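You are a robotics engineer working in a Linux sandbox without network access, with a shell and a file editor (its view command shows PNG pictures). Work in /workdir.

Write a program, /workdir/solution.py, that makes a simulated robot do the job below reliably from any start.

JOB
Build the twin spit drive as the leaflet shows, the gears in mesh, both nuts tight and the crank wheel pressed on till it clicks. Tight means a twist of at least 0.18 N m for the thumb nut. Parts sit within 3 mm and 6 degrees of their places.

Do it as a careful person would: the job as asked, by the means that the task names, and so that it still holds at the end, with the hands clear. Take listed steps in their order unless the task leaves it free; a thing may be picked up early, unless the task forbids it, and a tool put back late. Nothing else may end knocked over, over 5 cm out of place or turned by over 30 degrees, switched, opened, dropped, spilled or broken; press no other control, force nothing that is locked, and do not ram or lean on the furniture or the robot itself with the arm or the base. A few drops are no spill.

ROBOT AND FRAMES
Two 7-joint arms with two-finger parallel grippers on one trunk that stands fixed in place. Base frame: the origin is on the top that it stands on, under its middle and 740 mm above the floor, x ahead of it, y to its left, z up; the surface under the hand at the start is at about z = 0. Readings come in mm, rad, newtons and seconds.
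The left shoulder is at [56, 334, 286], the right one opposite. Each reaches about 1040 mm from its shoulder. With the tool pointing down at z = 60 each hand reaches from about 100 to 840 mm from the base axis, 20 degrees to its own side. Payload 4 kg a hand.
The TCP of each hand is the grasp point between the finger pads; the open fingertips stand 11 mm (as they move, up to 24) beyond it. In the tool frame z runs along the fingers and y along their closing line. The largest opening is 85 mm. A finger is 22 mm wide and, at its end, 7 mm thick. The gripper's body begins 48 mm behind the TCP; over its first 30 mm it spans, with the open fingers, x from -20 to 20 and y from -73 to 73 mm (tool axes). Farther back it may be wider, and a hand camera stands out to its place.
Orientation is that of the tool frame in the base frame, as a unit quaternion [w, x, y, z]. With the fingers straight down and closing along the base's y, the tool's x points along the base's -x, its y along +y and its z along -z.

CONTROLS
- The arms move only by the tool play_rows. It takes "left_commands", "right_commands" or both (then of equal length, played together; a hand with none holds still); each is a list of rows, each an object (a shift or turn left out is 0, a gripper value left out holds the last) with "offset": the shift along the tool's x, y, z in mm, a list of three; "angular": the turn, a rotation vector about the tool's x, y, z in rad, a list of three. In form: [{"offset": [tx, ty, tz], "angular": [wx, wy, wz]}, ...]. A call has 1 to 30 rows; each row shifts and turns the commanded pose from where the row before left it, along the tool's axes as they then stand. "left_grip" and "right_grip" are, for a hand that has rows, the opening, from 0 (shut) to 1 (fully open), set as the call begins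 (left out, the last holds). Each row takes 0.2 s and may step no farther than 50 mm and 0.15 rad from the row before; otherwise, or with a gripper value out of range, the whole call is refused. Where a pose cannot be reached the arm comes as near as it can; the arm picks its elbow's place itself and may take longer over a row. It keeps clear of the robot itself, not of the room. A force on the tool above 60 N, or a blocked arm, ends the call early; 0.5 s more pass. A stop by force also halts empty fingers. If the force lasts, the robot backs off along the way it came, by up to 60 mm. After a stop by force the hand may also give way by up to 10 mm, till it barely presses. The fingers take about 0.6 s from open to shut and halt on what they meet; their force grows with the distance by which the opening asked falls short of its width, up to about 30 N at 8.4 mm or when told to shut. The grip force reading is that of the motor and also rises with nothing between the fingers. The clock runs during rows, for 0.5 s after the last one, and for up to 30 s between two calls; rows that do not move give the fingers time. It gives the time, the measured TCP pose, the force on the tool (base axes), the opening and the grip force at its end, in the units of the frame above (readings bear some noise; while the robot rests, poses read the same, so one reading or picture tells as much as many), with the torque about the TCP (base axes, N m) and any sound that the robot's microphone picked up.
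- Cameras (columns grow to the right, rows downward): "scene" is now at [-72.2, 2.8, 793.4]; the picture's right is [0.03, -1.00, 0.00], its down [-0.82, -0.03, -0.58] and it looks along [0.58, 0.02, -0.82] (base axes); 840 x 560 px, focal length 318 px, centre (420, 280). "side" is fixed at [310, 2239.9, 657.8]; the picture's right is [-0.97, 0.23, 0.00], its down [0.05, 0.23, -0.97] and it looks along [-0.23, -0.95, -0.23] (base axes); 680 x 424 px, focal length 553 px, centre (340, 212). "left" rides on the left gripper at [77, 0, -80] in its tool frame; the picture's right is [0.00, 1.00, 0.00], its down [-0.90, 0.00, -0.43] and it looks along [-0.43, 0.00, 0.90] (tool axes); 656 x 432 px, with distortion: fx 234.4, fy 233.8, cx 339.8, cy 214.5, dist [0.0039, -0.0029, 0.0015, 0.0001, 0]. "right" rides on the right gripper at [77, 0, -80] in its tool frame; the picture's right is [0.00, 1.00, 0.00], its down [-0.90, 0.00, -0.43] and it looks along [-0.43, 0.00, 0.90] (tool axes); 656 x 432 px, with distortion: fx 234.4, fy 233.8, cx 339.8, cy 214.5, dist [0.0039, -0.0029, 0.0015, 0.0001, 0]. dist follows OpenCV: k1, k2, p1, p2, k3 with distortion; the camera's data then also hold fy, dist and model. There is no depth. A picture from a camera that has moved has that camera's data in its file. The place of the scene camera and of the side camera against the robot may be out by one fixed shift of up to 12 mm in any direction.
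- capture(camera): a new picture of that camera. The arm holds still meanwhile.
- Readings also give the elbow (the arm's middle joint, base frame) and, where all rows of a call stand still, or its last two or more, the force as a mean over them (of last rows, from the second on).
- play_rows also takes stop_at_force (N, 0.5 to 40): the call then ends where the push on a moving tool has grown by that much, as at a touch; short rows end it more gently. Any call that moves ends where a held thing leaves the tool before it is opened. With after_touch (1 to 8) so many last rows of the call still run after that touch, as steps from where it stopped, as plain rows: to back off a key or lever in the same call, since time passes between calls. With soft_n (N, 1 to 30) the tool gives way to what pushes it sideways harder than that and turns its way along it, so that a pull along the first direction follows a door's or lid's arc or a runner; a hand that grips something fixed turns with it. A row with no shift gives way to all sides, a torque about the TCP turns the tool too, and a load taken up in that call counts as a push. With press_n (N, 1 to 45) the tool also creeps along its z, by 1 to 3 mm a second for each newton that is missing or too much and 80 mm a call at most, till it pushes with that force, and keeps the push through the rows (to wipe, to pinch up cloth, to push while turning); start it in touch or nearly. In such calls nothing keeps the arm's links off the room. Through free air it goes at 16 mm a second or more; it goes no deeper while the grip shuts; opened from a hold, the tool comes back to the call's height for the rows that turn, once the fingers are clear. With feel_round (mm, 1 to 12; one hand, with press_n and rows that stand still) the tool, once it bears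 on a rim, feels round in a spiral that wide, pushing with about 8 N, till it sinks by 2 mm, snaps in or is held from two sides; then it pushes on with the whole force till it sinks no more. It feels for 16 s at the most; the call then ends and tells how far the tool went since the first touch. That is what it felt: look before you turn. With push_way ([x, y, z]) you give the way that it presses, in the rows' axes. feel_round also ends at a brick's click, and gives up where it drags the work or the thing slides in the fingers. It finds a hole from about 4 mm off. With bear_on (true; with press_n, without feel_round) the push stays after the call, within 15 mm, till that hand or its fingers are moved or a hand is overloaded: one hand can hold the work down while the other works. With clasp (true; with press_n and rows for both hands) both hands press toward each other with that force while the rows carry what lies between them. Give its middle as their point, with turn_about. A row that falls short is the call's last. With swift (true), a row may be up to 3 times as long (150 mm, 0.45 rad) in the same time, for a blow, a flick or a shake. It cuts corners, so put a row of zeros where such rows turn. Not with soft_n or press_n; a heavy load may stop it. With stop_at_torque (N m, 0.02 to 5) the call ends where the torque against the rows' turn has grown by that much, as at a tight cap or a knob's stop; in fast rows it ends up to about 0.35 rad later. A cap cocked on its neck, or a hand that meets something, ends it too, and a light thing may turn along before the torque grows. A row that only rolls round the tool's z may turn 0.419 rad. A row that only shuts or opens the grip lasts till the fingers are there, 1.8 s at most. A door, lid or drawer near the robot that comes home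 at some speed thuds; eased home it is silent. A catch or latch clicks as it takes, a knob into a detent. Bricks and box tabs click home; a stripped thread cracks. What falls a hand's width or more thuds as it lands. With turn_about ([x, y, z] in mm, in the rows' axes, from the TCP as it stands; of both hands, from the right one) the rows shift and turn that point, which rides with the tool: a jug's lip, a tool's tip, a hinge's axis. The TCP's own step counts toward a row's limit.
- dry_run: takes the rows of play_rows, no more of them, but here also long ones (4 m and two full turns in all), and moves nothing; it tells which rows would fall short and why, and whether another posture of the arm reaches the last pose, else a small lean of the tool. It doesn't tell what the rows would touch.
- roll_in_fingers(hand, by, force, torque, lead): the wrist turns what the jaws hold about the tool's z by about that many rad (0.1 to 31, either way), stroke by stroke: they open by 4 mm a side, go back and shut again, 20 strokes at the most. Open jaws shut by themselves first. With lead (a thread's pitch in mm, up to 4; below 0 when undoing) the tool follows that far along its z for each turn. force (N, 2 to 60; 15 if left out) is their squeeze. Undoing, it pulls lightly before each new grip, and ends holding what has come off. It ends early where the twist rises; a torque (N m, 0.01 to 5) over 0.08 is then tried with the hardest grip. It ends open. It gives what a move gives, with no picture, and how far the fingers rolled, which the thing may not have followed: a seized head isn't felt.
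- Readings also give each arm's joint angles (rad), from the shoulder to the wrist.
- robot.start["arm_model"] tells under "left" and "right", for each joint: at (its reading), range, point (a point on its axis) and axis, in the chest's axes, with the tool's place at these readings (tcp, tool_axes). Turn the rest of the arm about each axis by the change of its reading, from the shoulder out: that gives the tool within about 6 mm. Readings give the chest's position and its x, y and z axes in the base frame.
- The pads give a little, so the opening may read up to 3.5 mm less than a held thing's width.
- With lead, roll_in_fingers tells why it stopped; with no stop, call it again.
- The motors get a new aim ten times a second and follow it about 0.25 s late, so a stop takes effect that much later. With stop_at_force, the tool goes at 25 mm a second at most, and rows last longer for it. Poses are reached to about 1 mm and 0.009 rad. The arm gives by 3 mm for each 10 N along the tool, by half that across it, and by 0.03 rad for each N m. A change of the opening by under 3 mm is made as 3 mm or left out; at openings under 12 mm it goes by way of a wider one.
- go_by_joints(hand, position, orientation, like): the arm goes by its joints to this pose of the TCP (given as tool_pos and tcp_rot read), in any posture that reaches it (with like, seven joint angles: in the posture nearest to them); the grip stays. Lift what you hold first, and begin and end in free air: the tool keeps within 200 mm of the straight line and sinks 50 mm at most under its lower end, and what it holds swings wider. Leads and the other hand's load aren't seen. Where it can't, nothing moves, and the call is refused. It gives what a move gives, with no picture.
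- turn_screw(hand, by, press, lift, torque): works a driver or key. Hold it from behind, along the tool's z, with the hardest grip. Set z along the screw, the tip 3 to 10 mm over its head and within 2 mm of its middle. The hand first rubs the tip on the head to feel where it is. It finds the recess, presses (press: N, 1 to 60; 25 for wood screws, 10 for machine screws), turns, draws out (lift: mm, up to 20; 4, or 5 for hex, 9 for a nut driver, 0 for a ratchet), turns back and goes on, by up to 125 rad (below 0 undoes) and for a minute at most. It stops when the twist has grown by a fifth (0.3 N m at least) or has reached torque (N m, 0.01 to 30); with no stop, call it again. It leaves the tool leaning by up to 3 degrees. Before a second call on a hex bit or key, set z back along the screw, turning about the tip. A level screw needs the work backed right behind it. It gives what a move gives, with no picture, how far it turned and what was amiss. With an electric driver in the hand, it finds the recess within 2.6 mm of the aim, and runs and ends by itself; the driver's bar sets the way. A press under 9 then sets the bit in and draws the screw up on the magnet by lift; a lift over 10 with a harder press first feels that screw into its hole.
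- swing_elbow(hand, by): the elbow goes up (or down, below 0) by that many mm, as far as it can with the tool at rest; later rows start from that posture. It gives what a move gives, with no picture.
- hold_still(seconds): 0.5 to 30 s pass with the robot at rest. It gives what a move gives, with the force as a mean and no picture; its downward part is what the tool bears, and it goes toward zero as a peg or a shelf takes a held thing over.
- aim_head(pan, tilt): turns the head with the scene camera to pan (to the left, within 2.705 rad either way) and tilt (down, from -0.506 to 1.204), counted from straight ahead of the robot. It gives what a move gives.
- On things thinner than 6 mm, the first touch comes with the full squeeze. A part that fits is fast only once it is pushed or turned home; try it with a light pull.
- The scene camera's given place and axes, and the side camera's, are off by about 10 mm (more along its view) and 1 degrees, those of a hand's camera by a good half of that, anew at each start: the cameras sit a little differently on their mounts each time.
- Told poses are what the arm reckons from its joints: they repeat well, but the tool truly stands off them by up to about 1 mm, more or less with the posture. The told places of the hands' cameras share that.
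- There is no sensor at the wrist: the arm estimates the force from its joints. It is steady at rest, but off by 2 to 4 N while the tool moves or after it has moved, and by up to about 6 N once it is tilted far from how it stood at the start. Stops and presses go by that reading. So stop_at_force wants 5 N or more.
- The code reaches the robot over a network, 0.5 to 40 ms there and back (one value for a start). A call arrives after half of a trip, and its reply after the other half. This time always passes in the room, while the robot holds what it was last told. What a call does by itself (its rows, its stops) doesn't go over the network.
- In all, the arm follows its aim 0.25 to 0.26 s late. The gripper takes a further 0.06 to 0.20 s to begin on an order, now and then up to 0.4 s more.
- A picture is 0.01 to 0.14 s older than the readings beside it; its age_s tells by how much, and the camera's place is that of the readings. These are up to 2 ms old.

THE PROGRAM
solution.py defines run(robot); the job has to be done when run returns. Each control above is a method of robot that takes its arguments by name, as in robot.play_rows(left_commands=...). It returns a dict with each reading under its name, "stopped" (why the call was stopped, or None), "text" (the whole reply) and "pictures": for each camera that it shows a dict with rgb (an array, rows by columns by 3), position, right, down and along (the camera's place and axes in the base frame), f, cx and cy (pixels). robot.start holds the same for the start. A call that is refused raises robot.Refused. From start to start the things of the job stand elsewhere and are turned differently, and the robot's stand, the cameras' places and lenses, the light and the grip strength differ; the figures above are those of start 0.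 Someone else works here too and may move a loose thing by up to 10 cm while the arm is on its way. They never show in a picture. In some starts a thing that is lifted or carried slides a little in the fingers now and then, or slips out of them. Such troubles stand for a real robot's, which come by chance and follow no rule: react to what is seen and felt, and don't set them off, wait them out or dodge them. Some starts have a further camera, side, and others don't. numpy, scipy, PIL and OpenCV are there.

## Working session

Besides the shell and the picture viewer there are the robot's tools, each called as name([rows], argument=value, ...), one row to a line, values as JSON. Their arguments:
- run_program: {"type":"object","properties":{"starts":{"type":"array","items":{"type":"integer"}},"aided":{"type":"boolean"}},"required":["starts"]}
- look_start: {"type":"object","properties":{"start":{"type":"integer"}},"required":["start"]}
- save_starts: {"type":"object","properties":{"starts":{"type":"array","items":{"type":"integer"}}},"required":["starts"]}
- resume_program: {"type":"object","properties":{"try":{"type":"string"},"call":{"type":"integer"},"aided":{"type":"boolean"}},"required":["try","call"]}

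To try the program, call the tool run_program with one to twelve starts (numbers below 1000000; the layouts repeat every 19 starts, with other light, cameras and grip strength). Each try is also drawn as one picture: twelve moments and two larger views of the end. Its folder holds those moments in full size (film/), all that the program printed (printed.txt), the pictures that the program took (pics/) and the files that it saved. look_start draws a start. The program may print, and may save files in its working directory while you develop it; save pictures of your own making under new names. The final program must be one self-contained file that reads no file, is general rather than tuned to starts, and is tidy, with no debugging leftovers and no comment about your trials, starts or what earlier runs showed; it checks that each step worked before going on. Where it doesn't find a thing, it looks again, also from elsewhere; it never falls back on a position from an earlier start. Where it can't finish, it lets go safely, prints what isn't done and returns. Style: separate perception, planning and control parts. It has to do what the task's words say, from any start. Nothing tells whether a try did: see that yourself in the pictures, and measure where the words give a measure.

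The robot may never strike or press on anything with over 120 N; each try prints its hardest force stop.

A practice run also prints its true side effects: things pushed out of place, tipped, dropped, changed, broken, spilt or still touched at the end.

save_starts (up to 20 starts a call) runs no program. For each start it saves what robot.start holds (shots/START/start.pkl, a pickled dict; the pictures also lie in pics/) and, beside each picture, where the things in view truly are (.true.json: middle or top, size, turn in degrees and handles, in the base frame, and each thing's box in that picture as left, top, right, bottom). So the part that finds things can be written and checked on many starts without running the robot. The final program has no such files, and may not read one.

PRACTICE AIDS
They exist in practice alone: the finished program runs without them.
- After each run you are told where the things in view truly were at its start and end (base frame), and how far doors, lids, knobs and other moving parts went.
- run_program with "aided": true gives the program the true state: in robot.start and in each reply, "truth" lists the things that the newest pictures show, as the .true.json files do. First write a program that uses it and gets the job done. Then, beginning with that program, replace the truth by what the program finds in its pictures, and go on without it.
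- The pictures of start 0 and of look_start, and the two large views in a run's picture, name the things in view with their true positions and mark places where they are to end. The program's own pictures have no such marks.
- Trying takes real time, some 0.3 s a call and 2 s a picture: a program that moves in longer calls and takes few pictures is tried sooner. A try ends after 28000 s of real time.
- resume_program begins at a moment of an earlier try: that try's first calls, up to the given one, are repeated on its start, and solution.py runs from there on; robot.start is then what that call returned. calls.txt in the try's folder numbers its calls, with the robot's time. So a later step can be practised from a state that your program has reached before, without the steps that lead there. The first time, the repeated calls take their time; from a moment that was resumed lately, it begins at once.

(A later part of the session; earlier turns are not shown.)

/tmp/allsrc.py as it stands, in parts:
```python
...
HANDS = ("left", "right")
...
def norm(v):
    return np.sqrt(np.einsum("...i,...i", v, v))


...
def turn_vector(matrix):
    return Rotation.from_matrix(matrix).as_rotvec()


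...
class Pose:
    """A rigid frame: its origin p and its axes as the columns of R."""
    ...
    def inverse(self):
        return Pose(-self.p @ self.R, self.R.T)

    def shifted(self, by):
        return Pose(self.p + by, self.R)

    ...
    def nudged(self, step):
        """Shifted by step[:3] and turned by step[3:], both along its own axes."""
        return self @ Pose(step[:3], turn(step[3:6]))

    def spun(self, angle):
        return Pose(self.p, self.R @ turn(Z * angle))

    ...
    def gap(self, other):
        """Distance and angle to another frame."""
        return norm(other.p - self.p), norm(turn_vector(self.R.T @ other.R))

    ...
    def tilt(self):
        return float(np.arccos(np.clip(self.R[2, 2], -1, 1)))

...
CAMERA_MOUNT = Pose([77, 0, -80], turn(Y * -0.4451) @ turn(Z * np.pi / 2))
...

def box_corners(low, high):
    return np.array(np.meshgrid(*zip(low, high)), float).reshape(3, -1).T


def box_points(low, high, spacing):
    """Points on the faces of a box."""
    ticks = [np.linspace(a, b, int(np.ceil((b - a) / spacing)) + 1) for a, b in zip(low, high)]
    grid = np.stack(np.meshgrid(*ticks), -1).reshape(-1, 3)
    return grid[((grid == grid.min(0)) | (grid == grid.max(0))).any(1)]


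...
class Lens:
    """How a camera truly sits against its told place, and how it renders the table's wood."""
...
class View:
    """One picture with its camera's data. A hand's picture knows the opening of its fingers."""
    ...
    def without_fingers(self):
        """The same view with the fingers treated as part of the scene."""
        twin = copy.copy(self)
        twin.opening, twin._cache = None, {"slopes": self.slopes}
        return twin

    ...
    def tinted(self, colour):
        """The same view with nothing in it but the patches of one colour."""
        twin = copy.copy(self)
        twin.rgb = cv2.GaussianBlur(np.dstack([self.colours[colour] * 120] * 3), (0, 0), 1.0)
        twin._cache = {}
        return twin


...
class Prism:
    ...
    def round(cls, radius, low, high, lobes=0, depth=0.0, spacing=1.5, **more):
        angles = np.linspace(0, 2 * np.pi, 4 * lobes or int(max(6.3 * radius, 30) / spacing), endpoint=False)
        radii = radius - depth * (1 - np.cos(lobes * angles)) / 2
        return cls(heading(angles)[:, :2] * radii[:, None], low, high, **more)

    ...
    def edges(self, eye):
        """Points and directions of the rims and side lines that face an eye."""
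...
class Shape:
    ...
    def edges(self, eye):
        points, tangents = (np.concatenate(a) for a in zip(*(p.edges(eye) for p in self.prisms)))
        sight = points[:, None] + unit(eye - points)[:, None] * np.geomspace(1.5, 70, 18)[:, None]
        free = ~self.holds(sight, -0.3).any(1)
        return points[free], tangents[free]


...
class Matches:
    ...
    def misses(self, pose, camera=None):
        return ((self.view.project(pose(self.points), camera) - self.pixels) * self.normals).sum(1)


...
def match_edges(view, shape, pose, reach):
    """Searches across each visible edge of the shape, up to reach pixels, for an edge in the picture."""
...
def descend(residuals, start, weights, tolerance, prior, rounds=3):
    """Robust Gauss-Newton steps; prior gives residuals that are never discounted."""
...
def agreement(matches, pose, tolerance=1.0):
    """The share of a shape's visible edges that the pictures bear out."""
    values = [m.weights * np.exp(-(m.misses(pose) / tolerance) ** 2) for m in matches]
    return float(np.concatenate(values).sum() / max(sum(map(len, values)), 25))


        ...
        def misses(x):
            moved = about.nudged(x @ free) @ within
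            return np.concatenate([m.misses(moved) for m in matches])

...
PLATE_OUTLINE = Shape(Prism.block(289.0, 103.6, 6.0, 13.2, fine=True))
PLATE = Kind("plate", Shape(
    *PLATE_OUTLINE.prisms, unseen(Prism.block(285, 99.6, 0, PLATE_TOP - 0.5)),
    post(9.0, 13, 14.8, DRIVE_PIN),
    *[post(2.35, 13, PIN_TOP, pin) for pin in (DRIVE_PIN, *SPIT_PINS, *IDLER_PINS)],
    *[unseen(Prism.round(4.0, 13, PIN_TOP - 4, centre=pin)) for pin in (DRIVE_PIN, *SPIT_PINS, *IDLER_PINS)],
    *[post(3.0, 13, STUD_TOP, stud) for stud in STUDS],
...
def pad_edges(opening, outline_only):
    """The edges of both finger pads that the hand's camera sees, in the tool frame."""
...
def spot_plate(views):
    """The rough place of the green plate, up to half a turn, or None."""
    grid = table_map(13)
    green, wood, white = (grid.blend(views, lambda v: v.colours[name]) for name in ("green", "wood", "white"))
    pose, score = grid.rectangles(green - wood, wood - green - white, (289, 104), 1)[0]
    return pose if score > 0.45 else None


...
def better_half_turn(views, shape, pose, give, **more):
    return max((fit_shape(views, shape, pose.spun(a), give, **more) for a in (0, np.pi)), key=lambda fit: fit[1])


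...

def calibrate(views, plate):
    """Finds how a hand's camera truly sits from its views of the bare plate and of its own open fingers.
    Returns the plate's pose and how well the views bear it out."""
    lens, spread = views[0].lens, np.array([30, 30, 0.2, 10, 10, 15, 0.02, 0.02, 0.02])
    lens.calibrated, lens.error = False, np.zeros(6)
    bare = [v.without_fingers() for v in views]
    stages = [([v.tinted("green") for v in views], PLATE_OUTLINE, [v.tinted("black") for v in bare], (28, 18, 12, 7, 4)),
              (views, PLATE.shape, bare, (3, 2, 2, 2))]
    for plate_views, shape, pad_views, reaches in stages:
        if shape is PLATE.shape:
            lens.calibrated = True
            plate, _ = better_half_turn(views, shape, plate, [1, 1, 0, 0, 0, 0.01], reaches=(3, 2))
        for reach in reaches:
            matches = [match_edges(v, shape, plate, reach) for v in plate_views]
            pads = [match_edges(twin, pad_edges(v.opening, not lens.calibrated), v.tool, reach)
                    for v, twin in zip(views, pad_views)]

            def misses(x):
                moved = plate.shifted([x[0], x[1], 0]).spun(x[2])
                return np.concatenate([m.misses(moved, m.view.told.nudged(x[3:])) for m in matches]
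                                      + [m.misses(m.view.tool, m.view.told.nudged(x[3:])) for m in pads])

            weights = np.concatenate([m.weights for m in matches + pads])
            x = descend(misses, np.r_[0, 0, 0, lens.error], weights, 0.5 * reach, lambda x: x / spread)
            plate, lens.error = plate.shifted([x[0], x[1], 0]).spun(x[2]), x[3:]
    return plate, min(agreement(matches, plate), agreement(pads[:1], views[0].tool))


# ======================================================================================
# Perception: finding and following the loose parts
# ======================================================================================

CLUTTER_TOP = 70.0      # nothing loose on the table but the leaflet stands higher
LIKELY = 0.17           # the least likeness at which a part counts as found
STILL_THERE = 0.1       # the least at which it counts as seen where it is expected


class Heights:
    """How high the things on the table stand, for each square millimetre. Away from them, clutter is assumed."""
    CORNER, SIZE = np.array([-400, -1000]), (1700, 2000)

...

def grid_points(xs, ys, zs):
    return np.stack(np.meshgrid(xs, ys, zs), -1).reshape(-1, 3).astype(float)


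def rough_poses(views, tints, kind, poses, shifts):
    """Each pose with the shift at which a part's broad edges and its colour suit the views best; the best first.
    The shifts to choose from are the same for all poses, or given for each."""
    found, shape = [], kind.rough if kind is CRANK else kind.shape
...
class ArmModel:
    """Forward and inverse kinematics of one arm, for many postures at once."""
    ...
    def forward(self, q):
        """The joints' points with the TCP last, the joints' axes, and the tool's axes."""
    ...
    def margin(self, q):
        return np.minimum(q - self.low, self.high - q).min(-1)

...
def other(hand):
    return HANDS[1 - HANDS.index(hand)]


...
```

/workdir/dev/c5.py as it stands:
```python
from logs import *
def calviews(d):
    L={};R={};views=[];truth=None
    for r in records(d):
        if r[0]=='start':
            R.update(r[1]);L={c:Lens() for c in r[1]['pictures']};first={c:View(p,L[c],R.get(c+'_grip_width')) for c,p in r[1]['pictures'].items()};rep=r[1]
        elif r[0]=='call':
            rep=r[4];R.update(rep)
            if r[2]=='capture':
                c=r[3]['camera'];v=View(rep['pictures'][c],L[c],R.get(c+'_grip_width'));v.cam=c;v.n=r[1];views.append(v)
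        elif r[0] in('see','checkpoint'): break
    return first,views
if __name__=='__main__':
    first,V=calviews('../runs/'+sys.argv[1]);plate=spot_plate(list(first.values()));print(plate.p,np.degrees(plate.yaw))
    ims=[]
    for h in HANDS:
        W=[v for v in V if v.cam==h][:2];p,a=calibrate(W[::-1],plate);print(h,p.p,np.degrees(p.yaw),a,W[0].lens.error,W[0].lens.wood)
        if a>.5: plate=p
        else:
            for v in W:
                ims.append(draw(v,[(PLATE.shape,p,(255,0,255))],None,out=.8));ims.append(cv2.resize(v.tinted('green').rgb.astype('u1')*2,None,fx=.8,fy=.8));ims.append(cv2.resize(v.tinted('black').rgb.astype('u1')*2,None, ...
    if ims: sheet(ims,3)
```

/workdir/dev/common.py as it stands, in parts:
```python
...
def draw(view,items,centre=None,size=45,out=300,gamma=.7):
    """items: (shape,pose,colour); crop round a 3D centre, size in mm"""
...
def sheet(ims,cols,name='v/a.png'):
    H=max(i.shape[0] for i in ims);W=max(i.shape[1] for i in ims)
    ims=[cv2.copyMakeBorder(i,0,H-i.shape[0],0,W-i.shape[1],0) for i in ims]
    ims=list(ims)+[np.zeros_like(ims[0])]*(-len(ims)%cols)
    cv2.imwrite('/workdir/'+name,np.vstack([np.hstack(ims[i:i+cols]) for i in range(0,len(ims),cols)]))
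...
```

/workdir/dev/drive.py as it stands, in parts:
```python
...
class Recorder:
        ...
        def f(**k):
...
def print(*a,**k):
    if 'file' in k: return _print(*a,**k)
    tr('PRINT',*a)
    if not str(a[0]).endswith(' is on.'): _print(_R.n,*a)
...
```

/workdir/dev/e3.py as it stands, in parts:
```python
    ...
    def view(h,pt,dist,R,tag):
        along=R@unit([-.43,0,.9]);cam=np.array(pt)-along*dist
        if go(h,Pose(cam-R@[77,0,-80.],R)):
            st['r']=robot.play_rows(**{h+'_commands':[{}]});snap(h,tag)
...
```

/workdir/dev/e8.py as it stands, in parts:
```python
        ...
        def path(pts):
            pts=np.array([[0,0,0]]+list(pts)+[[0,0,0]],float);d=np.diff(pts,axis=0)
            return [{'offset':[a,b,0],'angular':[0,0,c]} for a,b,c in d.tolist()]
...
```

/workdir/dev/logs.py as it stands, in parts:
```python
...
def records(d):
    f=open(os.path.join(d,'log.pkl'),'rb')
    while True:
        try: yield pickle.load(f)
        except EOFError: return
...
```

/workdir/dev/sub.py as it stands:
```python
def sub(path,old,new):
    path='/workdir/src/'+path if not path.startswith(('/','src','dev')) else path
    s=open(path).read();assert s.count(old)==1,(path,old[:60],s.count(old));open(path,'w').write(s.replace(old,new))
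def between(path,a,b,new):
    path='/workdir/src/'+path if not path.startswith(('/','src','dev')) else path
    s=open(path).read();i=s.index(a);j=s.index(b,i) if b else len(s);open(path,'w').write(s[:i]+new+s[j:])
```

```bash
cd /workdir/dev; export OMP_NUM_THREADS=1 OPENBLAS_NUM_THREADS=1; cat > c7.py <<'E'
from logs import *
import collections
seen=collections.Counter()
def show(tag,st):
    o=[]
    for c in('left','right'):
        p=st['pictures'][c];o.append(f"{p['rgb'].shape[1]}x{p['rgb'].shape[0]} f{p['f']:.0f} {p.get('model')} {np.round(p.get('dist',0),3)}")
        w,x,y,z=st[c+'_tcp_rot'];t=Pose(st[c+'_tool_pos'],Rotation.from_quat([x,y,z,w]).as_matrix());v=View(p,Lens());m=t.inverse()@v.told
        o.append(f'{m.p.round(1)} {m.gap(CAMERA_MOUNT)[1]:.3f}')
    print(tag,*o)
for d in sorted(glob.glob('../runs/018*')): show(d[-3:],next(records(d))[1])
for s in (0,1,2,3,14,33): show(s,pickle.load(open(f'/workdir/shots/{s}/start.pkl','rb')))
E
python c7.py
```

```text
t58 656x432 f234 radial [ 0.004 -0.003  0.002  0.     0.   ] [ 77.2   0.3 -79.3] 0.003 656x432 f234 radial [ 0.004 -0.003  0.002  0.     0.   ] [ 76.8  -0.1 -80.2] 0.002
t60 656x432 f234 radial [ 0.004 -0.003  0.002  0.     0.   ] [ 76.6  -0.6 -79.9] 0.000 656x432 f234 radial [ 0.004 -0.003  0.002  0.     0.   ] [ 77.2  -0.1 -79.7] 0.000
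t64 656x432 f234 radial [ 0.004 -0.003  0.002  0.     0.   ] [ 76.8  -0.3 -79.7] 0.001 656x432 f234 radial [ 0.004 -0.003  0.002  0.     0.   ] [ 77.    0.2 -80.1] 0.001
t68 656x432 f234 radial [ 0.004 -0.003  0.002  0.     0.   ] [ 77.4  -0.3 -79.4] 0.001 656x432 f234 radial [ 0.004 -0.003  0.002  0.     0.   ] [ 77.    0.2 -80.2] 0.001
t70 656x432 f234 radial [ 0.004 -0.003  0.002  0.     0.   ] [ 77.4  -0.5 -79.4] 0.002 656x432 f234 radial [ 0.004 -0.003  0.002  0.     0.   ] [ 77.1   0.1 -79.8] 0.004
t71 656x432 f234 radial [ 0.004 -0.003  0.002  0.     0.   ] [ 76.2   0.4 -79.4] 0.003 656x432 f234 radial [ 0.004 -0.003  0.002  0.     0.   ] [ 76.8  -0.2 -79.9] 0.003
t72 656x432 f234 radial [ 0.004 -0.003  0.002  0.     0.   ] [ 76.9  -0.4 -79.7] 0.001 656x432 f234 radial [ 0.004 -0.003  0.002  0.     0.   ] [ 77.1   0.3 -80. ] 0.002
t75 656x432 f234 radial [ 0.004 -0.003  0.002  0.     0.   ] [ 76.4   0.1 -79.2] 0.001 656x432 f234 radial [ 0.004 -0.003  0.002  0.     0.   ] [ 76.5  -0.2 -80.1] 0.002
0 656x432 f234 radial [ 0.004 -0.003  0.002  0.     0.   ] [ 76.9   0.3 -79.4] 0.001 656x432 f234 radial [ 0.004 -0.003  0.002  0.     0.   ] [ 76.6   0.3 -80.3] 0.001
1 656x432 f234 radial [ 0.004 -0.003  0.002  0.     0.   ] [ 77.6  -0.1 -79.7] 0.001 656x432 f234 radial [ 0.004 -0.003  0.002  0.     0.   ] [ 77.3   0.2 -79.9] 0.001
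2 656x432 f234 radial [ 0.004 -0.003  0.002  0.     0.   ] [ 76.8   0.6 -79.7] 0.001 656x432 f234 radial [ 0.004 -0.003  0.002  0.     0.   ] [ 77.    0.2 -79.9] 0.001
3 656x432 f234 radial [ 0.004 -0.003  0.002  0.     0.   ] [ 76.8  -0.6 -79.4] 0.002 656x432 f234 radial [ 0.004 -0.003  0.002  0.     0.   ] [ 77.1  -0.1 -79.7] 0.001
14 656x432 f234 radial [ 0.004 -0.003  0.002  0.     0.   ] [ 76.6   0.2 -79.6] 0.001 656x432 f234 radial [ 0.004 -0.003  0.002  0.     0.   ] [ 76.7  -0.1 -80. ] 0.002
33 656x432 f234 radial [ 0.004 -0.003  0.002  0.     0.   ] [ 77.3  -0.1 -79.8] 0.002 656x432 f234 radial [ 0.004 -0.003  0.002  0.     0.   ] [ 76.9   0.2 -79.8] 0.002
```

```bash
cd /workdir/dev; export OMP_NUM_THREADS=1 OPENBLAS_NUM_THREADS=1; cat > c8.py <<'E'
from c5 import *
first,V=calviews('../runs/'+sys.argv[1]);plate=spot_plate(list(first.values()))
plate,a=calibrate([v for v in V if v.cam=='left'][:2],plate)
W=[v for v in V if v.cam=='right'];lens=W[0].lens;ims=[]
for group in [[w] for w in W]+[W]:
    lens.error=np.zeros(6);lens.calibrated=False
    for views,shape,reaches in(([v.tinted('green') for v in group],PLATE_OUTLINE,(28,18,12,7,4)),(group,PLATE.shape,(3,2,2,2))):
        for reach in reaches:
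            M=[match_edges(v,shape,plate,reach) for v in views]
            res=lambda x:np.concatenate([m.misses(plate,m.view.told.nudged(x)) for m in M])
            lens.error=descend(res,lens.error,np.concatenate([m.weights for m in M]),.5*reach,lambda x:x/np.array([10,10,15,.02,.02,.02]))
    print(len(group),lens.error,agreement(M,plate))
    if len(group)==1 and len(ims)<4:
        v=group[0].without_fingers();ims.append(draw(v,[(PLATE.shape,plate,(255,0,255)),(pad_edges(85,False),v.tool,(0,255,255))],None,out=1))
sheet(ims,2)
E
python c8.py 018_start71
```

```text
1 [-4.007 -6.21   4.072  0.005  0.005  0.008] 0.8419338365697151
1 [ -4.146 -12.246   0.152  -0.022   0.005   0.009] 0.37082709030369293
1 [-5.003 -9.266  1.761  0.003  0.005  0.007] 0.6411908411209357
1 [-5.432 -9.563  2.738  0.004  0.001  0.004] 0.8189716802683761
1 [-4.995 -9.671  2.263  0.005  0.003  0.007] 0.7971894996749669
5 [-4.655 -9.61   1.567  0.002  0.002  0.006] 0.4239032766315815
```

View /workdir/v/a.png

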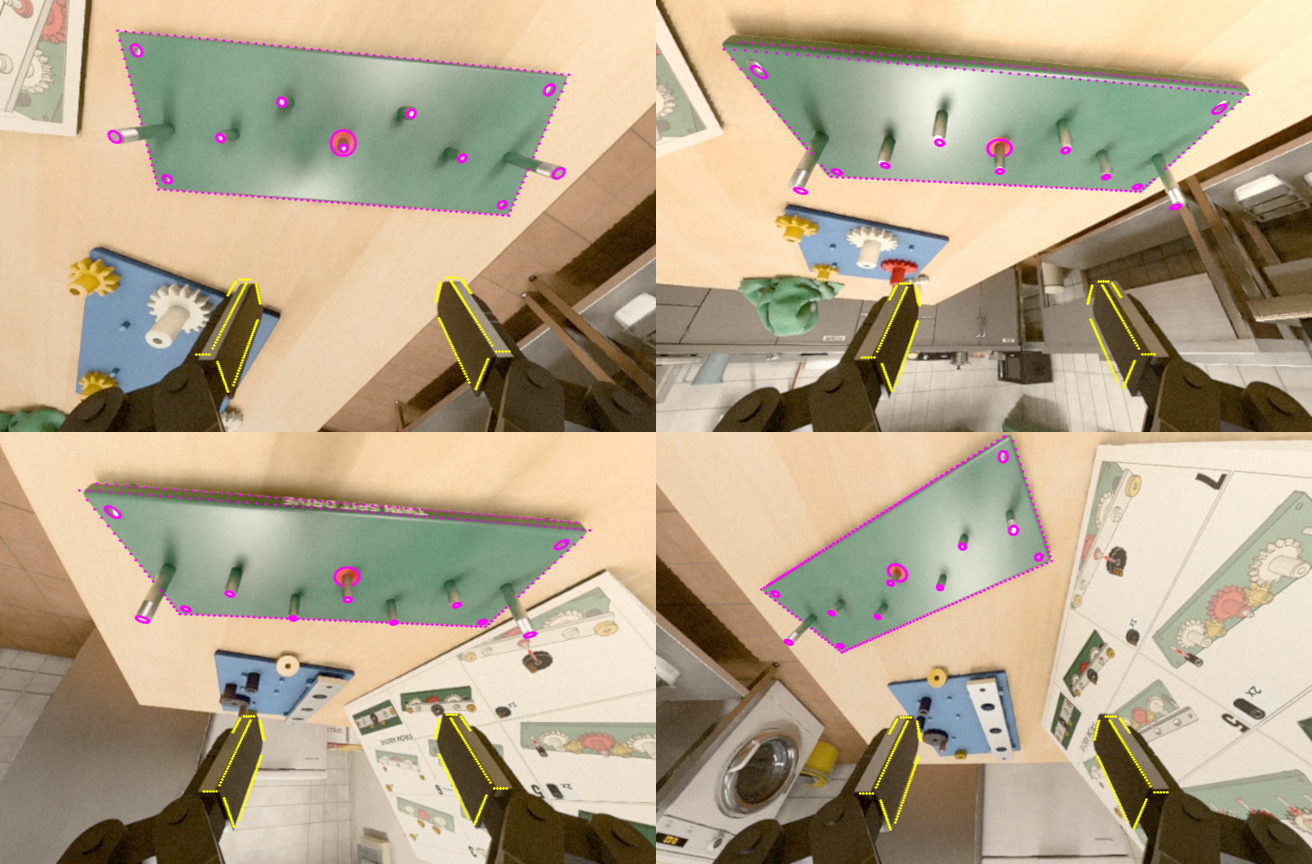

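```bash
cd /workdir/dev; export OMP_NUM_THREADS=1 OPENBLAS_NUM_THREADS=1; grep -h " calibrate" ../runs/01[3-8]*/trace.txt | sed 's/.*y[-0-9.]* //' | tr -d '[]' | awk '$1>0.5{n++;for(i=2;i<=7;i++){s[i]+=$i*$i; if($i*$i>m[i])m[i]=$i*$i}; if(lo==""||$1<lo)lo=$1} END{for(i=2;i<=7;i++)printf "%.3f/%.2f ",sqrt(s[i]/n),sqrt(m[i]); print n,lo}'
python - <<'E'
from sub import *
between('23_overview.py','def calibrate(views',None,'''def calibrate(views, plate):
    """Finds how a hand's camera truly sits from its views of the bare plate and of its own open fingers,
    from one guess after another till one is borne out well. Returns the plate's pose and the agreement."""
    lens, fits = views[0].lens, []
    for guess in sorted(grid_points((0, 8, -8), (0, 8, -8), (0, 12, -12)), key=norm):
        fits.append(fit_lens(views, plate, np.r_[guess, 0, 0, 0]))
        if fits[-1][0] > 0.62:
            break
    score, plate, lens.error = max(fits, key=lambda fit: fit[0])
    return plate, score


def fit_lens(views, plate, guess):
    """Fits a camera's error and the plate's pose together, first to patches of colour and then to edges."""
    lens, spread = views[0].lens, np.array([30, 30, 0.2, 10, 10, 15, 0.02, 0.02, 0.02])
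    lens.calibrated, lens.error = False, guess
    bare = [v.without_fingers() for v in views]
    stages = [([v.tinted("green") for v in views], PLATE_OUTLINE, [v.tinted("black") for v in bare], (28, 18, 12, 7, 4)),
              (views, PLATE.shape, bare, (3, 2, 2, 2))]
    for plate_views, shape, pad_views, reaches in stages:
        if shape is PLATE.shape:
            lens.calibrated = True
            plate, _ = better_half_turn(views, shape, plate, [1, 1, 0, 0, 0, 0.01], reaches=(3, 2))
        for reach in reaches:
            matches = [match_edges(v, shape, plate, reach) for v in plate_views]
            pads = [match_edges(twin, pad_edges(v.opening, not lens.calibrated), v.tool, reach)
                    for v, twin in zip(views, pad_views)]

            def misses(x):
                moved = plate.shifted([x[0], x[1], 0]).spun(x[2])
                return np.concatenate([m.misses(moved, m.view.told.nudged(x[3:])) for m in matches]
                                      + [m.misses(m.view.tool, m.view.told.nudged(x[3:])) for m in pads])

            weights = np.concatenate([m.weights for m in matches + pads])
            x = descend(misses, np.r_[0, 0, 0, lens.error], weights, 0.5 * reach, lambda x: x / spread)
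            plate, lens.error = plate.shifted([x[0], x[1], 0]).spun(x[2]), x[3:]
    return min(agreement(matches, plate), agreement(pads[:1], views[0].tool)), plate, lens.error


''')
sub('30_table.py','''def grid_points(xs, ys, zs):
    return np.stack(np.meshgrid(xs, ys, zs), -1).reshape(-1, 3).astype(float)


''','')
sub('20_camera.py','''def box_corners(low, high):
    return np.array(np.meshgrid(*zip(low, high)), float).reshape(3, -1).T
''','''def grid_points(xs, ys, zs):
    return np.stack(np.meshgrid(xs, ys, zs), -1).reshape(-1, 3).astype(float)


def box_corners(low, high):
    return grid_points(*zip(low, high))
''')
sub('20_camera.py','''    ticks = [np.linspace(a, b, int(np.ceil((b - a) / spacing)) + 1) for a, b in zip(low, high)]
    grid = np.stack(np.meshgrid(*ticks), -1).reshape(-1, 3)
''','''    grid = grid_points(*[np.linspace(a, b, int(np.ceil((b - a) / spacing)) + 1) for a, b in zip(low, high)])
''')
E
cat > c9.py <<'E'
from c5 import *
import allsrc
rng=np.random.default_rng(1);f=fit_lens
for d in sorted(glob.glob('../runs/01[3-8]*'))[int(sys.argv[1])::2]:
    first,V=calviews(d);plate0=spot_plate(list(first.values()));out=''
    for h in HANDS:
        W=[v for v in V if v.cam==h][:2][::-1]
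        if len(W)<2: continue
        cnt=[0];off=np.zeros(6)
        def g(v,p,guess): cnt[0]+=1;return f(v,p,guess+off)
        allsrc.fit_lens=g
        t=time.time();p,a=calibrate(W,plate0);e=W[0].lens.error.copy();out+=f' | {h[0]} {a:.2f} n{cnt[0]} {(time.time()-t):.1f}s {e[:3].round(1)}:'
        for k in range(5):
            off=e+rng.normal(0,1,6)*[6,6,9,.012,.012,.012];cnt[0]=0
            q,b=calibrate(W,plate0);bad=norm(W[0].lens.error[:3]-e[:3])
            out+=f' {cnt[0]}'+(f'(BAD {b:.2f} {bad:.1f})' if bad>1 else '')
    print(d[-6:],out,flush=True)
E
python c9.py 0 > /tmp/a.txt & python c9.py 1 > /tmp/b.txt; wait; cat /tmp/a.txt /tmp/b.txt
```

```text
3.280/7.42 3.218/6.46 5.388/12.77 0.008/0.02 0.008/0.02 0.008/0.02 39 0.58
tart21  | l 0.74 n1 0.6s [7.4 4.8 1.3]: 1 1 1 1 6 | r 0.58 n27 12.5s [ 4.1  4.9 -1.5]: 27 27 27 27 27
start4  | l 0.72 n1 0.5s [3.8 1.1 4.3]: 1 1 1 1 1 | r 0.85 n1 0.5s [ 2.8 -0.2 -9.8]: 1 1 1 1 1
tart16  | l 0.64 n1 0.5s [-1.7  2.7  9.4]: 3 1 1 1 1 | r 0.79 n1 0.5s [ 0.1  5.5 12.8]: 1 1 1 1 2
tart39  | l 0.71 n1 0.5s [2.3 1.6 1.9]: 1 1 3 1 1 | r 0.80 n1 0.5s [ 6.7 -1.3 -0.8]: 1 1 1 1 1
tart50  | l 0.68 n1 0.5s [  3.   -0.7 -11. ]: 1 2 1 1 1 | r 0.74 n1 0.5s [ 1.2 -0.5 -5.9]: 1 1 1 1 1
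tart38  | l 0.83 n1 0.5s [-4.6  5.2  0.3]: 1 1 1 2 1 | r 0.79 n1 0.5s [-0.4 -2.3  0.7]: 1 1 1 1 1
tart58  | l 0.78 n1 0.5s [-2.7  1.5  1.1]: 1 1 1 1 1 | r 0.80 n1 0.5s [1.4 4.2 0.8]: 1 1 1 1 1
tart64  | l 0.79 n1 0.5s [ 1.2 -1.9  0.9]: 1 3 3 1 1 | r 0.78 n1 0.5s [ 1.9 -1.9  2.8]: 1 3 3 1 1
tart70  | l 0.78 n1 0.5s [ 0.5 -1.5 -5.3]: 1 1 1 1 1 | r 0.76 n1 0.5s [-6.7 -2.2 -2.2]: 1 1 8 2 1
tart72  | l 0.78 n1 0.5s [ 6.8 -1.8  1.5]: 1 1 1 1 1 | r 0.75 n1 0.5s [ 4.6  2.3 -7.8]: 5 1 1 1 1
tart25  | l 0.62 n27 12.3s [ 3.1 -0.2  1.4]: 27 27 27 27 27 | r 0.67 n1 0.6s [-2.5  2.6 -4.9]: 3 1 1 3 1
start8  | l 0.80 n1 0.6s [-2.2  2.2  7.3]: 1 1 1 1 1 | r 0.80 n1 0.5s [-2.   2.3  3.5]: 1 1 1 1 1
start9  | l 0.76 n1 0.5s [-3.  -3.6  3.5]: 7 1 1 1 1 | r 0.82 n1 0.5s [-2.   1.4 -9. ]: 1 1 1 1 2
tart43  | l 0.74 n1 0.5s [-3.2  0.6  2.3]: 1 1 3 1 1 | r 0.80 n1 0.5s [-4.9 -1.6  1.4]: 1 1 1 1 1
tart55  | l 0.64 n1 0.5s [-1.4  4.9 -8.5]: 1 2 1 1 1 | r 0.76 n1 0.5s [-0.5 -6.4  0.6]: 16 4 1 2 1
tart48  | l 0.77 n1 0.5s [ 0.1 -3.   5.6]: 1 1 1 2 1 | r 0.76 n1 0.5s [-2.9  3.9 -0.1]: 1 1 1 1 1
tart60  | l 0.75 n1 0.5s [ 0.1 -2.5 -9.6]: 1 1 1 1 1 | r 0.79 n1 0.5s [-3.1  5.5 -2.9]: 1 1 1 1 2
tart68  | l 0.74 n1 0.5s [ 0.8  2.8 -2.1]: 1 1 1 1 1 | r 0.78 n1 0.5s [ 0.7 -2.6 -1.1]: 1 1 3 1 1
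tart71  | l 0.83 n1 0.5s [ 2.2 -3.1  1.4]: 1 1 3 1 1 | r 0.73 n3 1.3s [-4.7 -8.4  3.2]: 2 1 8 2 1
tart75  | l 0.69 n1 0.5s [ 2.5 -5.8  5. ]: 1 1 1 1 1 | r 0.84 n1 0.5s [-3.   4.4 -7.9]: 5 1 1 1 1
```

```bash
cd /workdir/dev; export OMP_NUM_THREADS=1 OPENBLAS_NUM_THREADS=1; cat > r1.py <<'E'
from logs import *
rows=[]
for d in sorted(glob.glob('../runs/01[3-9]*')+glob.glob('../runs/0[2-9]*')):
    R={}
    if not os.path.exists(d+'/log.pkl'): continue
    n=0
    for r in records(d):
        if r[0]=='start': R.update(r[1]);chest=Pose(r[1]['chest position'],np.array(r[1]['chest axes']).T);am=r[1]['arm_model']
        if r[0]=='refused' and r[1]=='go_by_joints':
            h=r[2]['hand'];rows.append(dict(d=d[8:],n=n,h=h,q0=np.array(R[h+'_joint angles']),q1=np.array(r[2]['like']),qo=np.array(R[other(h)+'_joint angles']),ok=False,why=r[3],am=am,chest=chest,w=R[h+'_grip_width']))
        if r[0]=='call':
            n=r[1]
            if r[2]=='go_by_joints':
                h=r[3]['hand'];rows.append(dict(d=d[8:],n=n,h=h,q0=np.array(R[h+'_joint angles']),q1=np.array(r[3]['like']),qo=np.array(R[other(h)+'_joint angles']),ok=True,got=np.array(r[4][h+'_joint angles']),dt=r[4]['clock']-R['clock'],am=am,chest=chest,w=R[h+'_grip_width']))
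            R.update({k:v for k,v in r[4].items() if k!='pictures'})
pickle.dump(rows,open('/tmp/moves.pkl','wb'));print(len(rows),sum(not r['ok'] for r in rows),{r.get('why') for r in rows})
E
python r1.py; cat > r2.py <<'E'
from logs import *
rows=pickle.load(open('/tmp/moves.pkl','rb'));seen=set();np.set_printoptions(precision=2)
for r in rows:
    if r['ok']: continue
    key=(r['d'],tuple(r['q1'].round(1)))
    if key in seen: continue
    seen.add(key);M=ArmModel(r['am'][r['h']],r['chest']);P,_,R=M.forward(np.array([r['q0'],r['q1']]))
    print(r['d'][:3],r['d'][9:],r['n'],r['h'][0],'q1',r['q1'],'dq',np.abs(r['q1']-r['q0']).max().round(2),'tcp',P[0,7].round(),P[1,7].round(),'tilt',np.degrees(np.arccos(-R[:,2,2])).round(),'m',M.margin(r['q1']).round(2))
print(M.low,M.high)
E
python r2.py | head -70
```

```text
1841 81 {None, 'it found no way there; nothing moved'}
016 43 146 r q1 [ 0.42  1.1   0.01  0.95 -0.86  1.34 -1.13] dq 1.95 tcp [323. 326. 141.] [541. 134. 123.] tilt [43. 48.] m 0.7
016 43 146 r q1 [ 0.59  1.03 -0.1   1.1  -1.05  0.85 -0.82] dq 1.47 tcp [323. 326. 141.] [523. 284. 148.] tilt [43. 52.] m 1.07
018 58 137 l q1 [-0.04  0.79 -0.27  1.4  -1.28  0.14  0.15] dq 1.26 tcp [764. 258. 121.] [840. 155. 242.] tilt [19. 57.] m 1.13
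018 58 137 l q1 [-0.04  0.74 -0.29  1.35 -1.29  0.15  0.16] dq 1.25 tcp [764. 258. 121.] [855. 148. 308.] tilt [19. 62.] m 1.18
018 64 137 r q1 [ 0.06  0.58 -0.12  1.73  1.49 -0.21  0.51] dq 0.91 tcp [602.  53. 118.] [ 731. -155.  232.] tilt [35. 51.] m 0.8
018 68 301 r q1 [ 0.2   0.71  0.06  1.78 -1.17  0.79  2.17] dq 3.27 tcp [538. 107. 115.] [553. -51. 125.] tilt [45. 41.] m 0.75
018 75 136 r q1 [ 1.21  1.06 -0.    1.08 -2.46 -1.57 -2.37] dq 3.97 tcp [618. 196. 116.] [418.  71. 118.] tilt [45. 49.] m 0.47
018 75 157 r q1 [ 1.15  0.86  0.47  0.89 -1.39 -0.2  -0.81] dq 1.66 tcp [419.  80. 112.] [664. 367. 515.] tilt [50. 89.] m 0.85
018 75 157 r q1 [ 0.87  1.35  0.69  0.25 -1.61 -0.17 -0.98] dq 1.69 tcp [419.  80. 112.] [826. 353. 413.] tilt [50. 97.] m 0.22
018 75 158 r q1 [ 1.22  1.24  0.2   0.71 -1.13 -0.03 -0.75] dq 0.91 tcp [624. 334. 202.] [481. 555. 203.] tilt [70. 70.] m 0.68
018 75 158 r q1 [ 1.08  0.77  0.35  0.74 -1.02  0.42 -1.05] dq 1.36 tcp [624. 334. 202.] [532. 443. 549.] tilt [70. 78.] m 0.7
018 75 158 r q1 [ 1.23  1.19  0.26  0.69 -0.79  0.45 -0.28] dq 1.39 tcp [624. 334. 202.] [390. 541. 160.] tilt [70. 52.] m 0.66
018 75 159 r q1 [-0.35 -0.01 -1.31  0.71 -0.78  0.42 -0.33] dq 0.77 tcp [735. 138. 818.] [ 232.   91. 1102.] tilt [106. 120.] m 0.67
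018 75 159 r q1 [-0.16  0.15 -1.13  0.7  -0.93  0.26 -0.47] dq 0.58 tcp [735. 138. 818.] [ 366.   38. 1117.] tilt [106. 128.] m 0.67
018 75 159 r q1 [-1.14 -0.01 -1.42  1.61 -0.86  0.59  0.02] dq 1.56 tcp [735. 138. 818.] [553. -39. 570.] tilt [106.  66.] m 0.92
018 75 159 r q1 [-0.07  0.16 -0.88  0.8  -1.15  0.35 -0.4 ] dq 0.6 tcp [735. 138. 818.] [ 425.   61. 1055.] tilt [106. 121.] m 0.76
018 75 159 r q1 [-0.72  0.29 -1.89  0.31 -1.04  0.83  0.32] dq 1.29 tcp [735. 138. 818.] [ 163. -180. 1213.] tilt [106. 137.] m 0.28
018 75 159 r q1 [ 0.4   0.6  -0.56  2.21 -1.38 -0.8   0.74] dq 1.68 tcp [735. 138. 818.] [484. -87. 125.] tilt [106.  40.] m 0.32
018 75 198 r q1 [ 1.01  0.3  -0.14  1.23 -0.04  0.55  0.72] dq 1.25 tcp [482. -81. 118.] [357. 311. 549.] tilt [45. 61.] m 1.19
018 75 198 r q1 [ 0.86  0.42 -0.18  1.35 -0.35  0.72  0.87] dq 1.31 tcp [482. -81. 118.] [346. 276. 385.] tilt [45. 43.] m 1.18
018 75 198 r q1 [ 1.31  0.07  0.12  1.56 -0.13  0.78  0.7 ] dq 1.37 tcp [482. -81. 118.] [235. 194. 459.] tilt [45. 43.] m 0.97
018 75 198 r q1 [ 0.85  0.37 -0.08  1.69 -0.39  0.54 -0.16] dq 1.13 tcp [482. -81. 118.] [370. 180. 281.] tilt [45. 35.] m 0.84
018 75 198 r q1 [ 1.37  0.5   0.18  1.3  -0.1   0.75  0.37] dq 1.34 tcp [482. -81. 118.] [277. 318. 330.] tilt [45. 34.] m 1.23
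018 75 198 r q1 [ 1.    1.07 -0.45  1.1  -2.19 -1.7  -2.51] dq 3.0 tcp [482. -81. 118.] [417.  72. 124.] tilt [45. 46.] m 0.35
018 75 198 r q1 [ 1.    0.95 -0.31  1.39 -1.96 -1.42 -1.76] dq 2.25 tcp [482. -81. 118.] [493.  58. 144.] tilt [45. 54.] m 0.62
018 75 198 r q1 [ 1.01  0.88 -0.3   1.36 -2.02 -1.45 -1.67] dq 2.15 tcp [482. -81. 118.] [486.  59. 183.] tilt [45. 52.] m 0.59
018 75 198 r q1 [ 1.29  0.72  0.43  1.92 -2.25 -0.68 -2.24] dq 2.72 tcp [482. -81. 118.] [483. -78. 124.] tilt [45. 46.] m 0.61
018 75 198 r q1 [ 1.22  0.69  0.36  2.   -2.01 -0.66 -1.56] dq 2.04 tcp [482. -81. 118.] [493. -91. 126.] tilt [45. 47.] m 0.53
018 75 198 r q1 [ 1.22  0.59  0.35  1.98 -2.09 -0.71 -1.42] dq 1.91 tcp [482. -81. 118.] [494. -86. 167.] tilt [45. 47.] m 0.55
018 75 198 r q1 [ 1.21  0.29  0.33  1.24 -0.35  0.42  0.91] dq 1.01 tcp [482. -81. 118.] [451. 280. 598.] tilt [45. 70.] m 1.21
018 75 198 r q1 [ 1.31  0.78  0.41  1.31 -0.19  1.05  1.11] dq 1.64 tcp [482. -81. 118.] [354. 171. 137.] tilt [45.  7.] m 0.99
018 75 198 r q1 [ 1.49  1.01  0.89  1.18 -0.11  0.61  0.26] dq 1.2 tcp [482. -81. 118.] [557. 245. 198.] tilt [45. 47.] m 1.15
018 75 198 r q1 [ 1.05  0.35  0.38  1.7  -0.72  0.4   0.03] dq 0.99 tcp [482. -81. 118.] [495. 143. 323.] tilt [45. 45.] m 0.83
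018 75 198 r q1 [ 1.57  0.49  0.64  1.31 -0.41  0.61  0.55] dq 1.2 tcp [482. -81. 118.] [360. 322. 402.] tilt [45. 47.] m 1.22
018 75 198 r q1 [-1.42 -0.25 -1.79  1.12 -2.21 -0.71 -1.71] dq 2.42 tcp [482. -81. 118.] [ 591. -137.  827.] tilt [45. 93.] m 0.84
018 75 198 r q1 [-1.38  0.03 -1.94  1.98 -1.93 -1.91 -1.67] dq 2.38 tcp [482. -81. 118.] [ 319. -479.  524.] tilt [45. 78.] m 0.13
018 75 221 r q1 [ 0.5   0.62 -0.34  0.68 -2.88 -1.83 -2.22] dq 1.93 tcp [ 465. -234.  754.] [520. -26. 411.] tilt [56.  4.] m 0.18
018 75 221 r q1 [-0.76  0.14 -1.09  0.7  -2.85 -1.65 -1.89] dq 0.68 tcp [ 465. -234.  754.] [ 510. -318.  698.] tilt [56. 41.] m 0.2
018 75 221 r q1 [-0.08  0.51 -0.58  0.69 -2.85 -1.71 -2.  ] dq 1.36 tcp [ 465. -234.  754.] [ 611. -226.  487.] tilt [56. 16.] m 0.2
018 75 221 r q1 [-0.66  0.38 -0.94  0.87 -2.83 -1.52 -2.59] dq 0.82 tcp [ 465. -234.  754.] [ 602. -376.  543.] tilt [56. 28.] m 0.23
018 75 221 r q1 [-0.52  0.18 -1.08  1.45 -2.14 -1.18 -0.49] dq 1.28 tcp [ 465. -234.  754.] [ 598. -322.  529.] tilt [56. 53.] m 0.86
018 75 221 r q1 [-0.4   0.39 -0.87  1.8  -1.78 -0.75 -0.45] dq 1.32 tcp [ 465. -234.  754.] [ 659. -306.  341.] tilt [56. 50.] m 0.73
018 75 222 r q1 [-2.49 -0.81 -0.03  0.53 -2.6  -1.51 -1.49] dq 0.71 tcp [ 198. -407.  889.] [  86. -126.  973.] tilt [ 80. 108.] m 0.46
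018 75 222 r q1 [-2.77 -1.45 -0.11  0.66 -2.54 -1.66 -1.72] dq 0.93 tcp [ 198. -407.  889.] [422. -48. 735.] tilt [ 80. 125.] m 0.29
018 75 222 r q1 [-1.88 -1.19 -0.21  0.53 -2.73 -1.38 -2.65] dq 0.8 tcp [ 198. -407.  889.] [154.  52. 922.] tilt [ 80. 139.] m 0.32
018 75 223 r q1 [-2.76 -0.26  0.29  0.18 -2.05 -1.86 -1.67] dq 1.17 tcp [  -1. -468. 1080.] [  6. -26. 909.] tilt [104.  72.] m 0.15
018 75 223 r q1 [-2.46 -0.79  0.54  0.72 -1.94 -1.38 -2.89] dq 1.41 tcp [  -1. -468. 1080.] [ 67. 207. 832.] tilt [104.  81.] m 0.17
018 75 223 r q1 [-2.15 -1.01  0.02  0.61 -1.31 -0.47 -1.26] dq 1.01 tcp [  -1. -468. 1080.] [ 280.  264. 1039.] tilt [104. 140.] m 0.57
018 75 223 r q1 [-2.16 -0.48  0.03  0.25 -1.48 -0.61 -1.4 ] dq 0.9 tcp [  -1. -468. 1080.] [ 104.   60. 1204.] tilt [104. 141.] m 0.21
018 75 223 r q1 [-2.02 -0.78 -0.95  0.65 -2.23 -0.71 -1.35] dq 0.77 tcp [  -1. -468. 1080.] [ 413. -177. 1103.] tilt [104. 151.] m 0.61
018 75 223 r q1 [-2.15 -0.45 -0.2   0.12 -1.25 -0.5  -1.25] dq 1.04 tcp [  -1. -468. 1080.] [ 163.   68. 1217.] tilt [104. 145.] m 0.09
018 75 223 r q1 [-2.09 -1.01 -1.35  0.6  -1.48 -0.51 -1.2 ] dq 0.97 tcp [  -1. -468. 1080.] [621. 109. 946.] tilt [104. 152.] m 0.57
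018 75 223 r q1 [-2.1  -0.48 -1.34  0.24 -1.64 -0.65 -1.34] dq 0.83 tcp [  -1. -468. 1080.] [ 272. -145. 1233.] tilt [104. 167.] m 0.21
018 75 223 r q1 [-2.1  -0.46 -1.55  0.16 -1.42 -0.58 -1.24] dq 0.9 tcp [  -1. -468. 1080.] [ 257.  -96. 1242.] tilt [104. 173.] m 0.13
018 75 223 r q1 [-2.1  -0.45 -1.56  0.12 -1.41 -0.54 -1.19] dq 0.94 tcp [  -1. -468. 1080.] [ 238.  -86. 1250.] tilt [104. 175.] m 0.08
018 75 223 r q1 [-1.34  0.14 -0.66  0.24 -1.56 -0.63 -1.38] dq 0.84 tcp [  -1. -468. 1080.] [  77. -682. 1214.] tilt [104. 135.] m 0.21
018 75 223 r q1 [-1.34  0.14 -0.87  0.16 -1.35 -0.56 -1.28] dq 0.94 tcp [  -1. -468. 1080.] [  66. -625. 1250.] tilt [104. 142.] m 0.13
018 75 223 r q1 [-1.33  0.13 -0.88  0.12 -1.33 -0.52 -1.23] dq 0.96 tcp [  -1. -468. 1080.] [  50. -597. 1265.] tilt [104. 145.] m 0.09
018 75 223 r q1 [-1.29  0.19 -1.24  0.86 -2.24 -1.35 -0.94] dq 1.15 tcp [  -1. -468. 1080.] [ 475. -668.  740.] tilt [104.  61.] m 0.7
018 75 241 r q1 [ 1.22  1.15  0.    0.93 -2.44 -1.73  0.76] dq 3.04 tcp [478. -88. 117.] [418.  72. 123.] tilt [35. 55.] m 0.31
[-3.05 -2.2  -3.05  0.03 -3.05 -2.04 -3.05] [3.05 2.2  3.05 2.53 3.05 2.04 3.05]
```

```bash
cd /workdir/dev; export OMP_NUM_THREADS=1 OPENBLAS_NUM_THREADS=1; cat > r3.py <<'E'
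from logs import *
rows=pickle.load(open('/tmp/moves.pkl','rb'));np.set_printoptions(precision=2);MM={}
F=[]
for r in rows:
    M=MM.get((r['d'],r['h'])) or MM.setdefault((r['d'],r['h']),ArmModel(r['am'][r['h']],r['chest']))
    q=np.linspace(r['q0'],r['q1'],40);P,A,R=M.forward(q);t=P[:,7];tilt=np.degrees(np.arccos(-R[:,2,2]))
    rel=np.degrees(norm(turn_vector(R[0].T@R)));up=np.degrees(np.arccos((R[:,2]@R[0,2]).clip(-1,1)))
    f=dict(w=r['w'],stray=norm(t-np.linspace(t[0],t[-1],40)).max(),sink=t[[0,-1],2].min()-t[:,2].min(),t0=tilt[0],t1=tilt[-1],over=tilt.max()-tilt[[0,-1]].max(),up=up.max(),up1=up[-1],upover=up.max()-up[-1],rot=rel[-1],dq=np.abs(q[-1]-q[0]).max(),
       off=np.abs(r['got']-r['q1']).max() if r['ok'] else -1,slow=r.get('dt',0)-np.abs(q[-1]-q[0]).max()/.35)
    r['f']=f
ok=[r for r in rows if r['ok']];no=[r for r in rows if not r['ok']]
for name,S in(('ok loaded',[r for r in ok if r['w']<28.5 and r['w']>5]),('ok all',ok),('no',no)):
    print(name,len(S))
    for k in rows[0]['f']: print('  ',k,np.percentile([r['f'][k] for r in S],[0,5,25,50,75,95,99,100]))
pickle.dump(rows,open('/tmp/moves2.pkl','wb'))
E
python r3.py
```

```text
ok loaded 239
   w [16.  16.4 17.4 18.  22.  28.  28.3 28.4]
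   stray [  0.01   0.54   9.89  22.48  43.35  88.01 140.45 156.17]
   sink [ 0.    0.    0.    0.    0.21  9.57 13.45 16.71]
   t0 [  0.01   0.11   0.35  11.02  24.13  52.54  79.51 106.1 ]
   t1 [nan nan nan nan nan nan nan nan]
   over [nan nan nan nan nan nan nan nan]
   up [  0.01   0.16   0.48   2.4   22.21  65.03 107.14 112.82]
   up1 [  0.01   0.12   0.36   0.87  22.21  65.03 107.14 112.82]
   upover [ 0.    0.    0.    0.    0.    2.92  5.36 14.63]
   rot [  0.55   2.36  15.01  42.03  70.81 112.42 170.33 175.26]
   dq [0.03 0.12 0.51 0.77 1.07 1.94 2.85 3.72]
   off [0.   0.   0.01 0.02 0.03 0.06 0.55 1.64]
   slow [-2.97  0.65  1.03  1.23  1.43  2.43  7.8  22.16]
ok all 1760
   w [ 0.  17.7 40.  85.1 85.1 85.3 85.3 85.3]
   stray [  0.01   3.86  15.75  35.41  75.16 138.64 155.95 159.89]
   sink [ 0.    0.    0.    0.    0.    8.31 13.17 20.69]
   t0 [  0.     0.07   0.24  13.08  26.33  41.42  62.6  106.1 ]
   t1 [nan nan nan nan nan nan nan nan]
   over [nan nan nan nan nan nan nan nan]
   up [  0.01   0.28   3.84  17.11  28.7   45.3   70.33 112.82]
   up1 [  0.     0.11   0.8   17.09  28.18  44.11  70.33 112.82]
   upover [ 0.    0.    0.    0.    0.    4.53 11.16 24.92]
   rot [  0.     4.51  22.73  45.29  74.97 128.21 179.79 179.99]
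   dq [0.03 0.3  0.63 0.86 1.27 2.47 3.49 4.95]
   off [0.   0.   0.01 0.03 0.05 0.09 0.13 1.64]
   slow [-2.97  0.63  0.93  1.27  1.74  6.63 24.46 30.87]
no 81
   w [17.3 17.3 17.3 17.3 17.7 18.1 18.1 18.1]
   stray [ 12.15  17.49  60.    89.38 126.17 154.64 156.57 158.15]
   sink [ 0.    0.    0.    0.    0.    0.   12.97 14.6 ]
   t0 [ 19.33  19.33  45.26  50.35 104.32 106.1  106.1  106.1 ]
   t1 [  3.94  34.46  47.34  53.56 108.21 152.17 173.48 175.07]
   over [ 0.    0.    0.    0.    1.98  7.98 13.82 17.89]
   up [ 12.25  26.07  47.83  64.19  86.45 105.18 133.29 140.05]
   up1 [  6.24  26.07  47.66  64.19  86.45 105.18 127.13 140.05]
   upover [0.   0.   0.   0.   0.   0.94 6.34 7.69]
   rot [ 26.42  50.29  68.39  93.42 137.5  158.81 169.96 169.96]
   dq [0.58 0.71 0.91 1.26 1.64 2.72 3.41 3.97]
   off [-1. -1. -1. -1. -1. -1. -1. -1.]
   slow [-11.34  -7.78  -4.68  -3.6   -2.59  -2.04  -1.7   -1.65]/workdir/dev/r3.py:6: RuntimeWarning: invalid value encountered in arccos
  q=np.linspace(r['q0'],r['q1'],40);P,A,R=M.forward(q);t=P[:,7];tilt=np.degrees(np.arccos(-R[:,2,2]))
```

```bash
cd /workdir/dev; export OMP_NUM_THREADS=1 OPENBLAS_NUM_THREADS=1; cat > r4.py <<'E'
from logs import *
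rows=pickle.load(open('/tmp/moves2.pkl','rb'));seen=set()
for r in rows:
    f=r['f']
    if not(5<r['w']<23 or not r['ok']): continue
    if r['ok'] and f['up']<28 and f['off']<.2: continue
    key=(r['d'],tuple(r['q1'].round(1)))
    if key in seen or (r['d'].endswith('75') and r['n']>=222 and r['n']<224 and not r['ok']): continue
    seen.add(key)
    print('ok' if r['ok'] else 'NO',r['d'][:3],r['d'][9:],r['n'],f"w{r['w']:.1f} t {f['t0']:.0f}>{f['t1']:.0f} up{f['up']:.0f} rot{f['rot']:.0f} stray{f['stray']:.0f} dq{f['dq']:.1f}",f"off{f['off']:.1f} slow{f['slow']:.0f}" if r['ok'] else '')
E
python r4.py | column -c 200
```

```text
bash: column: command not found
```

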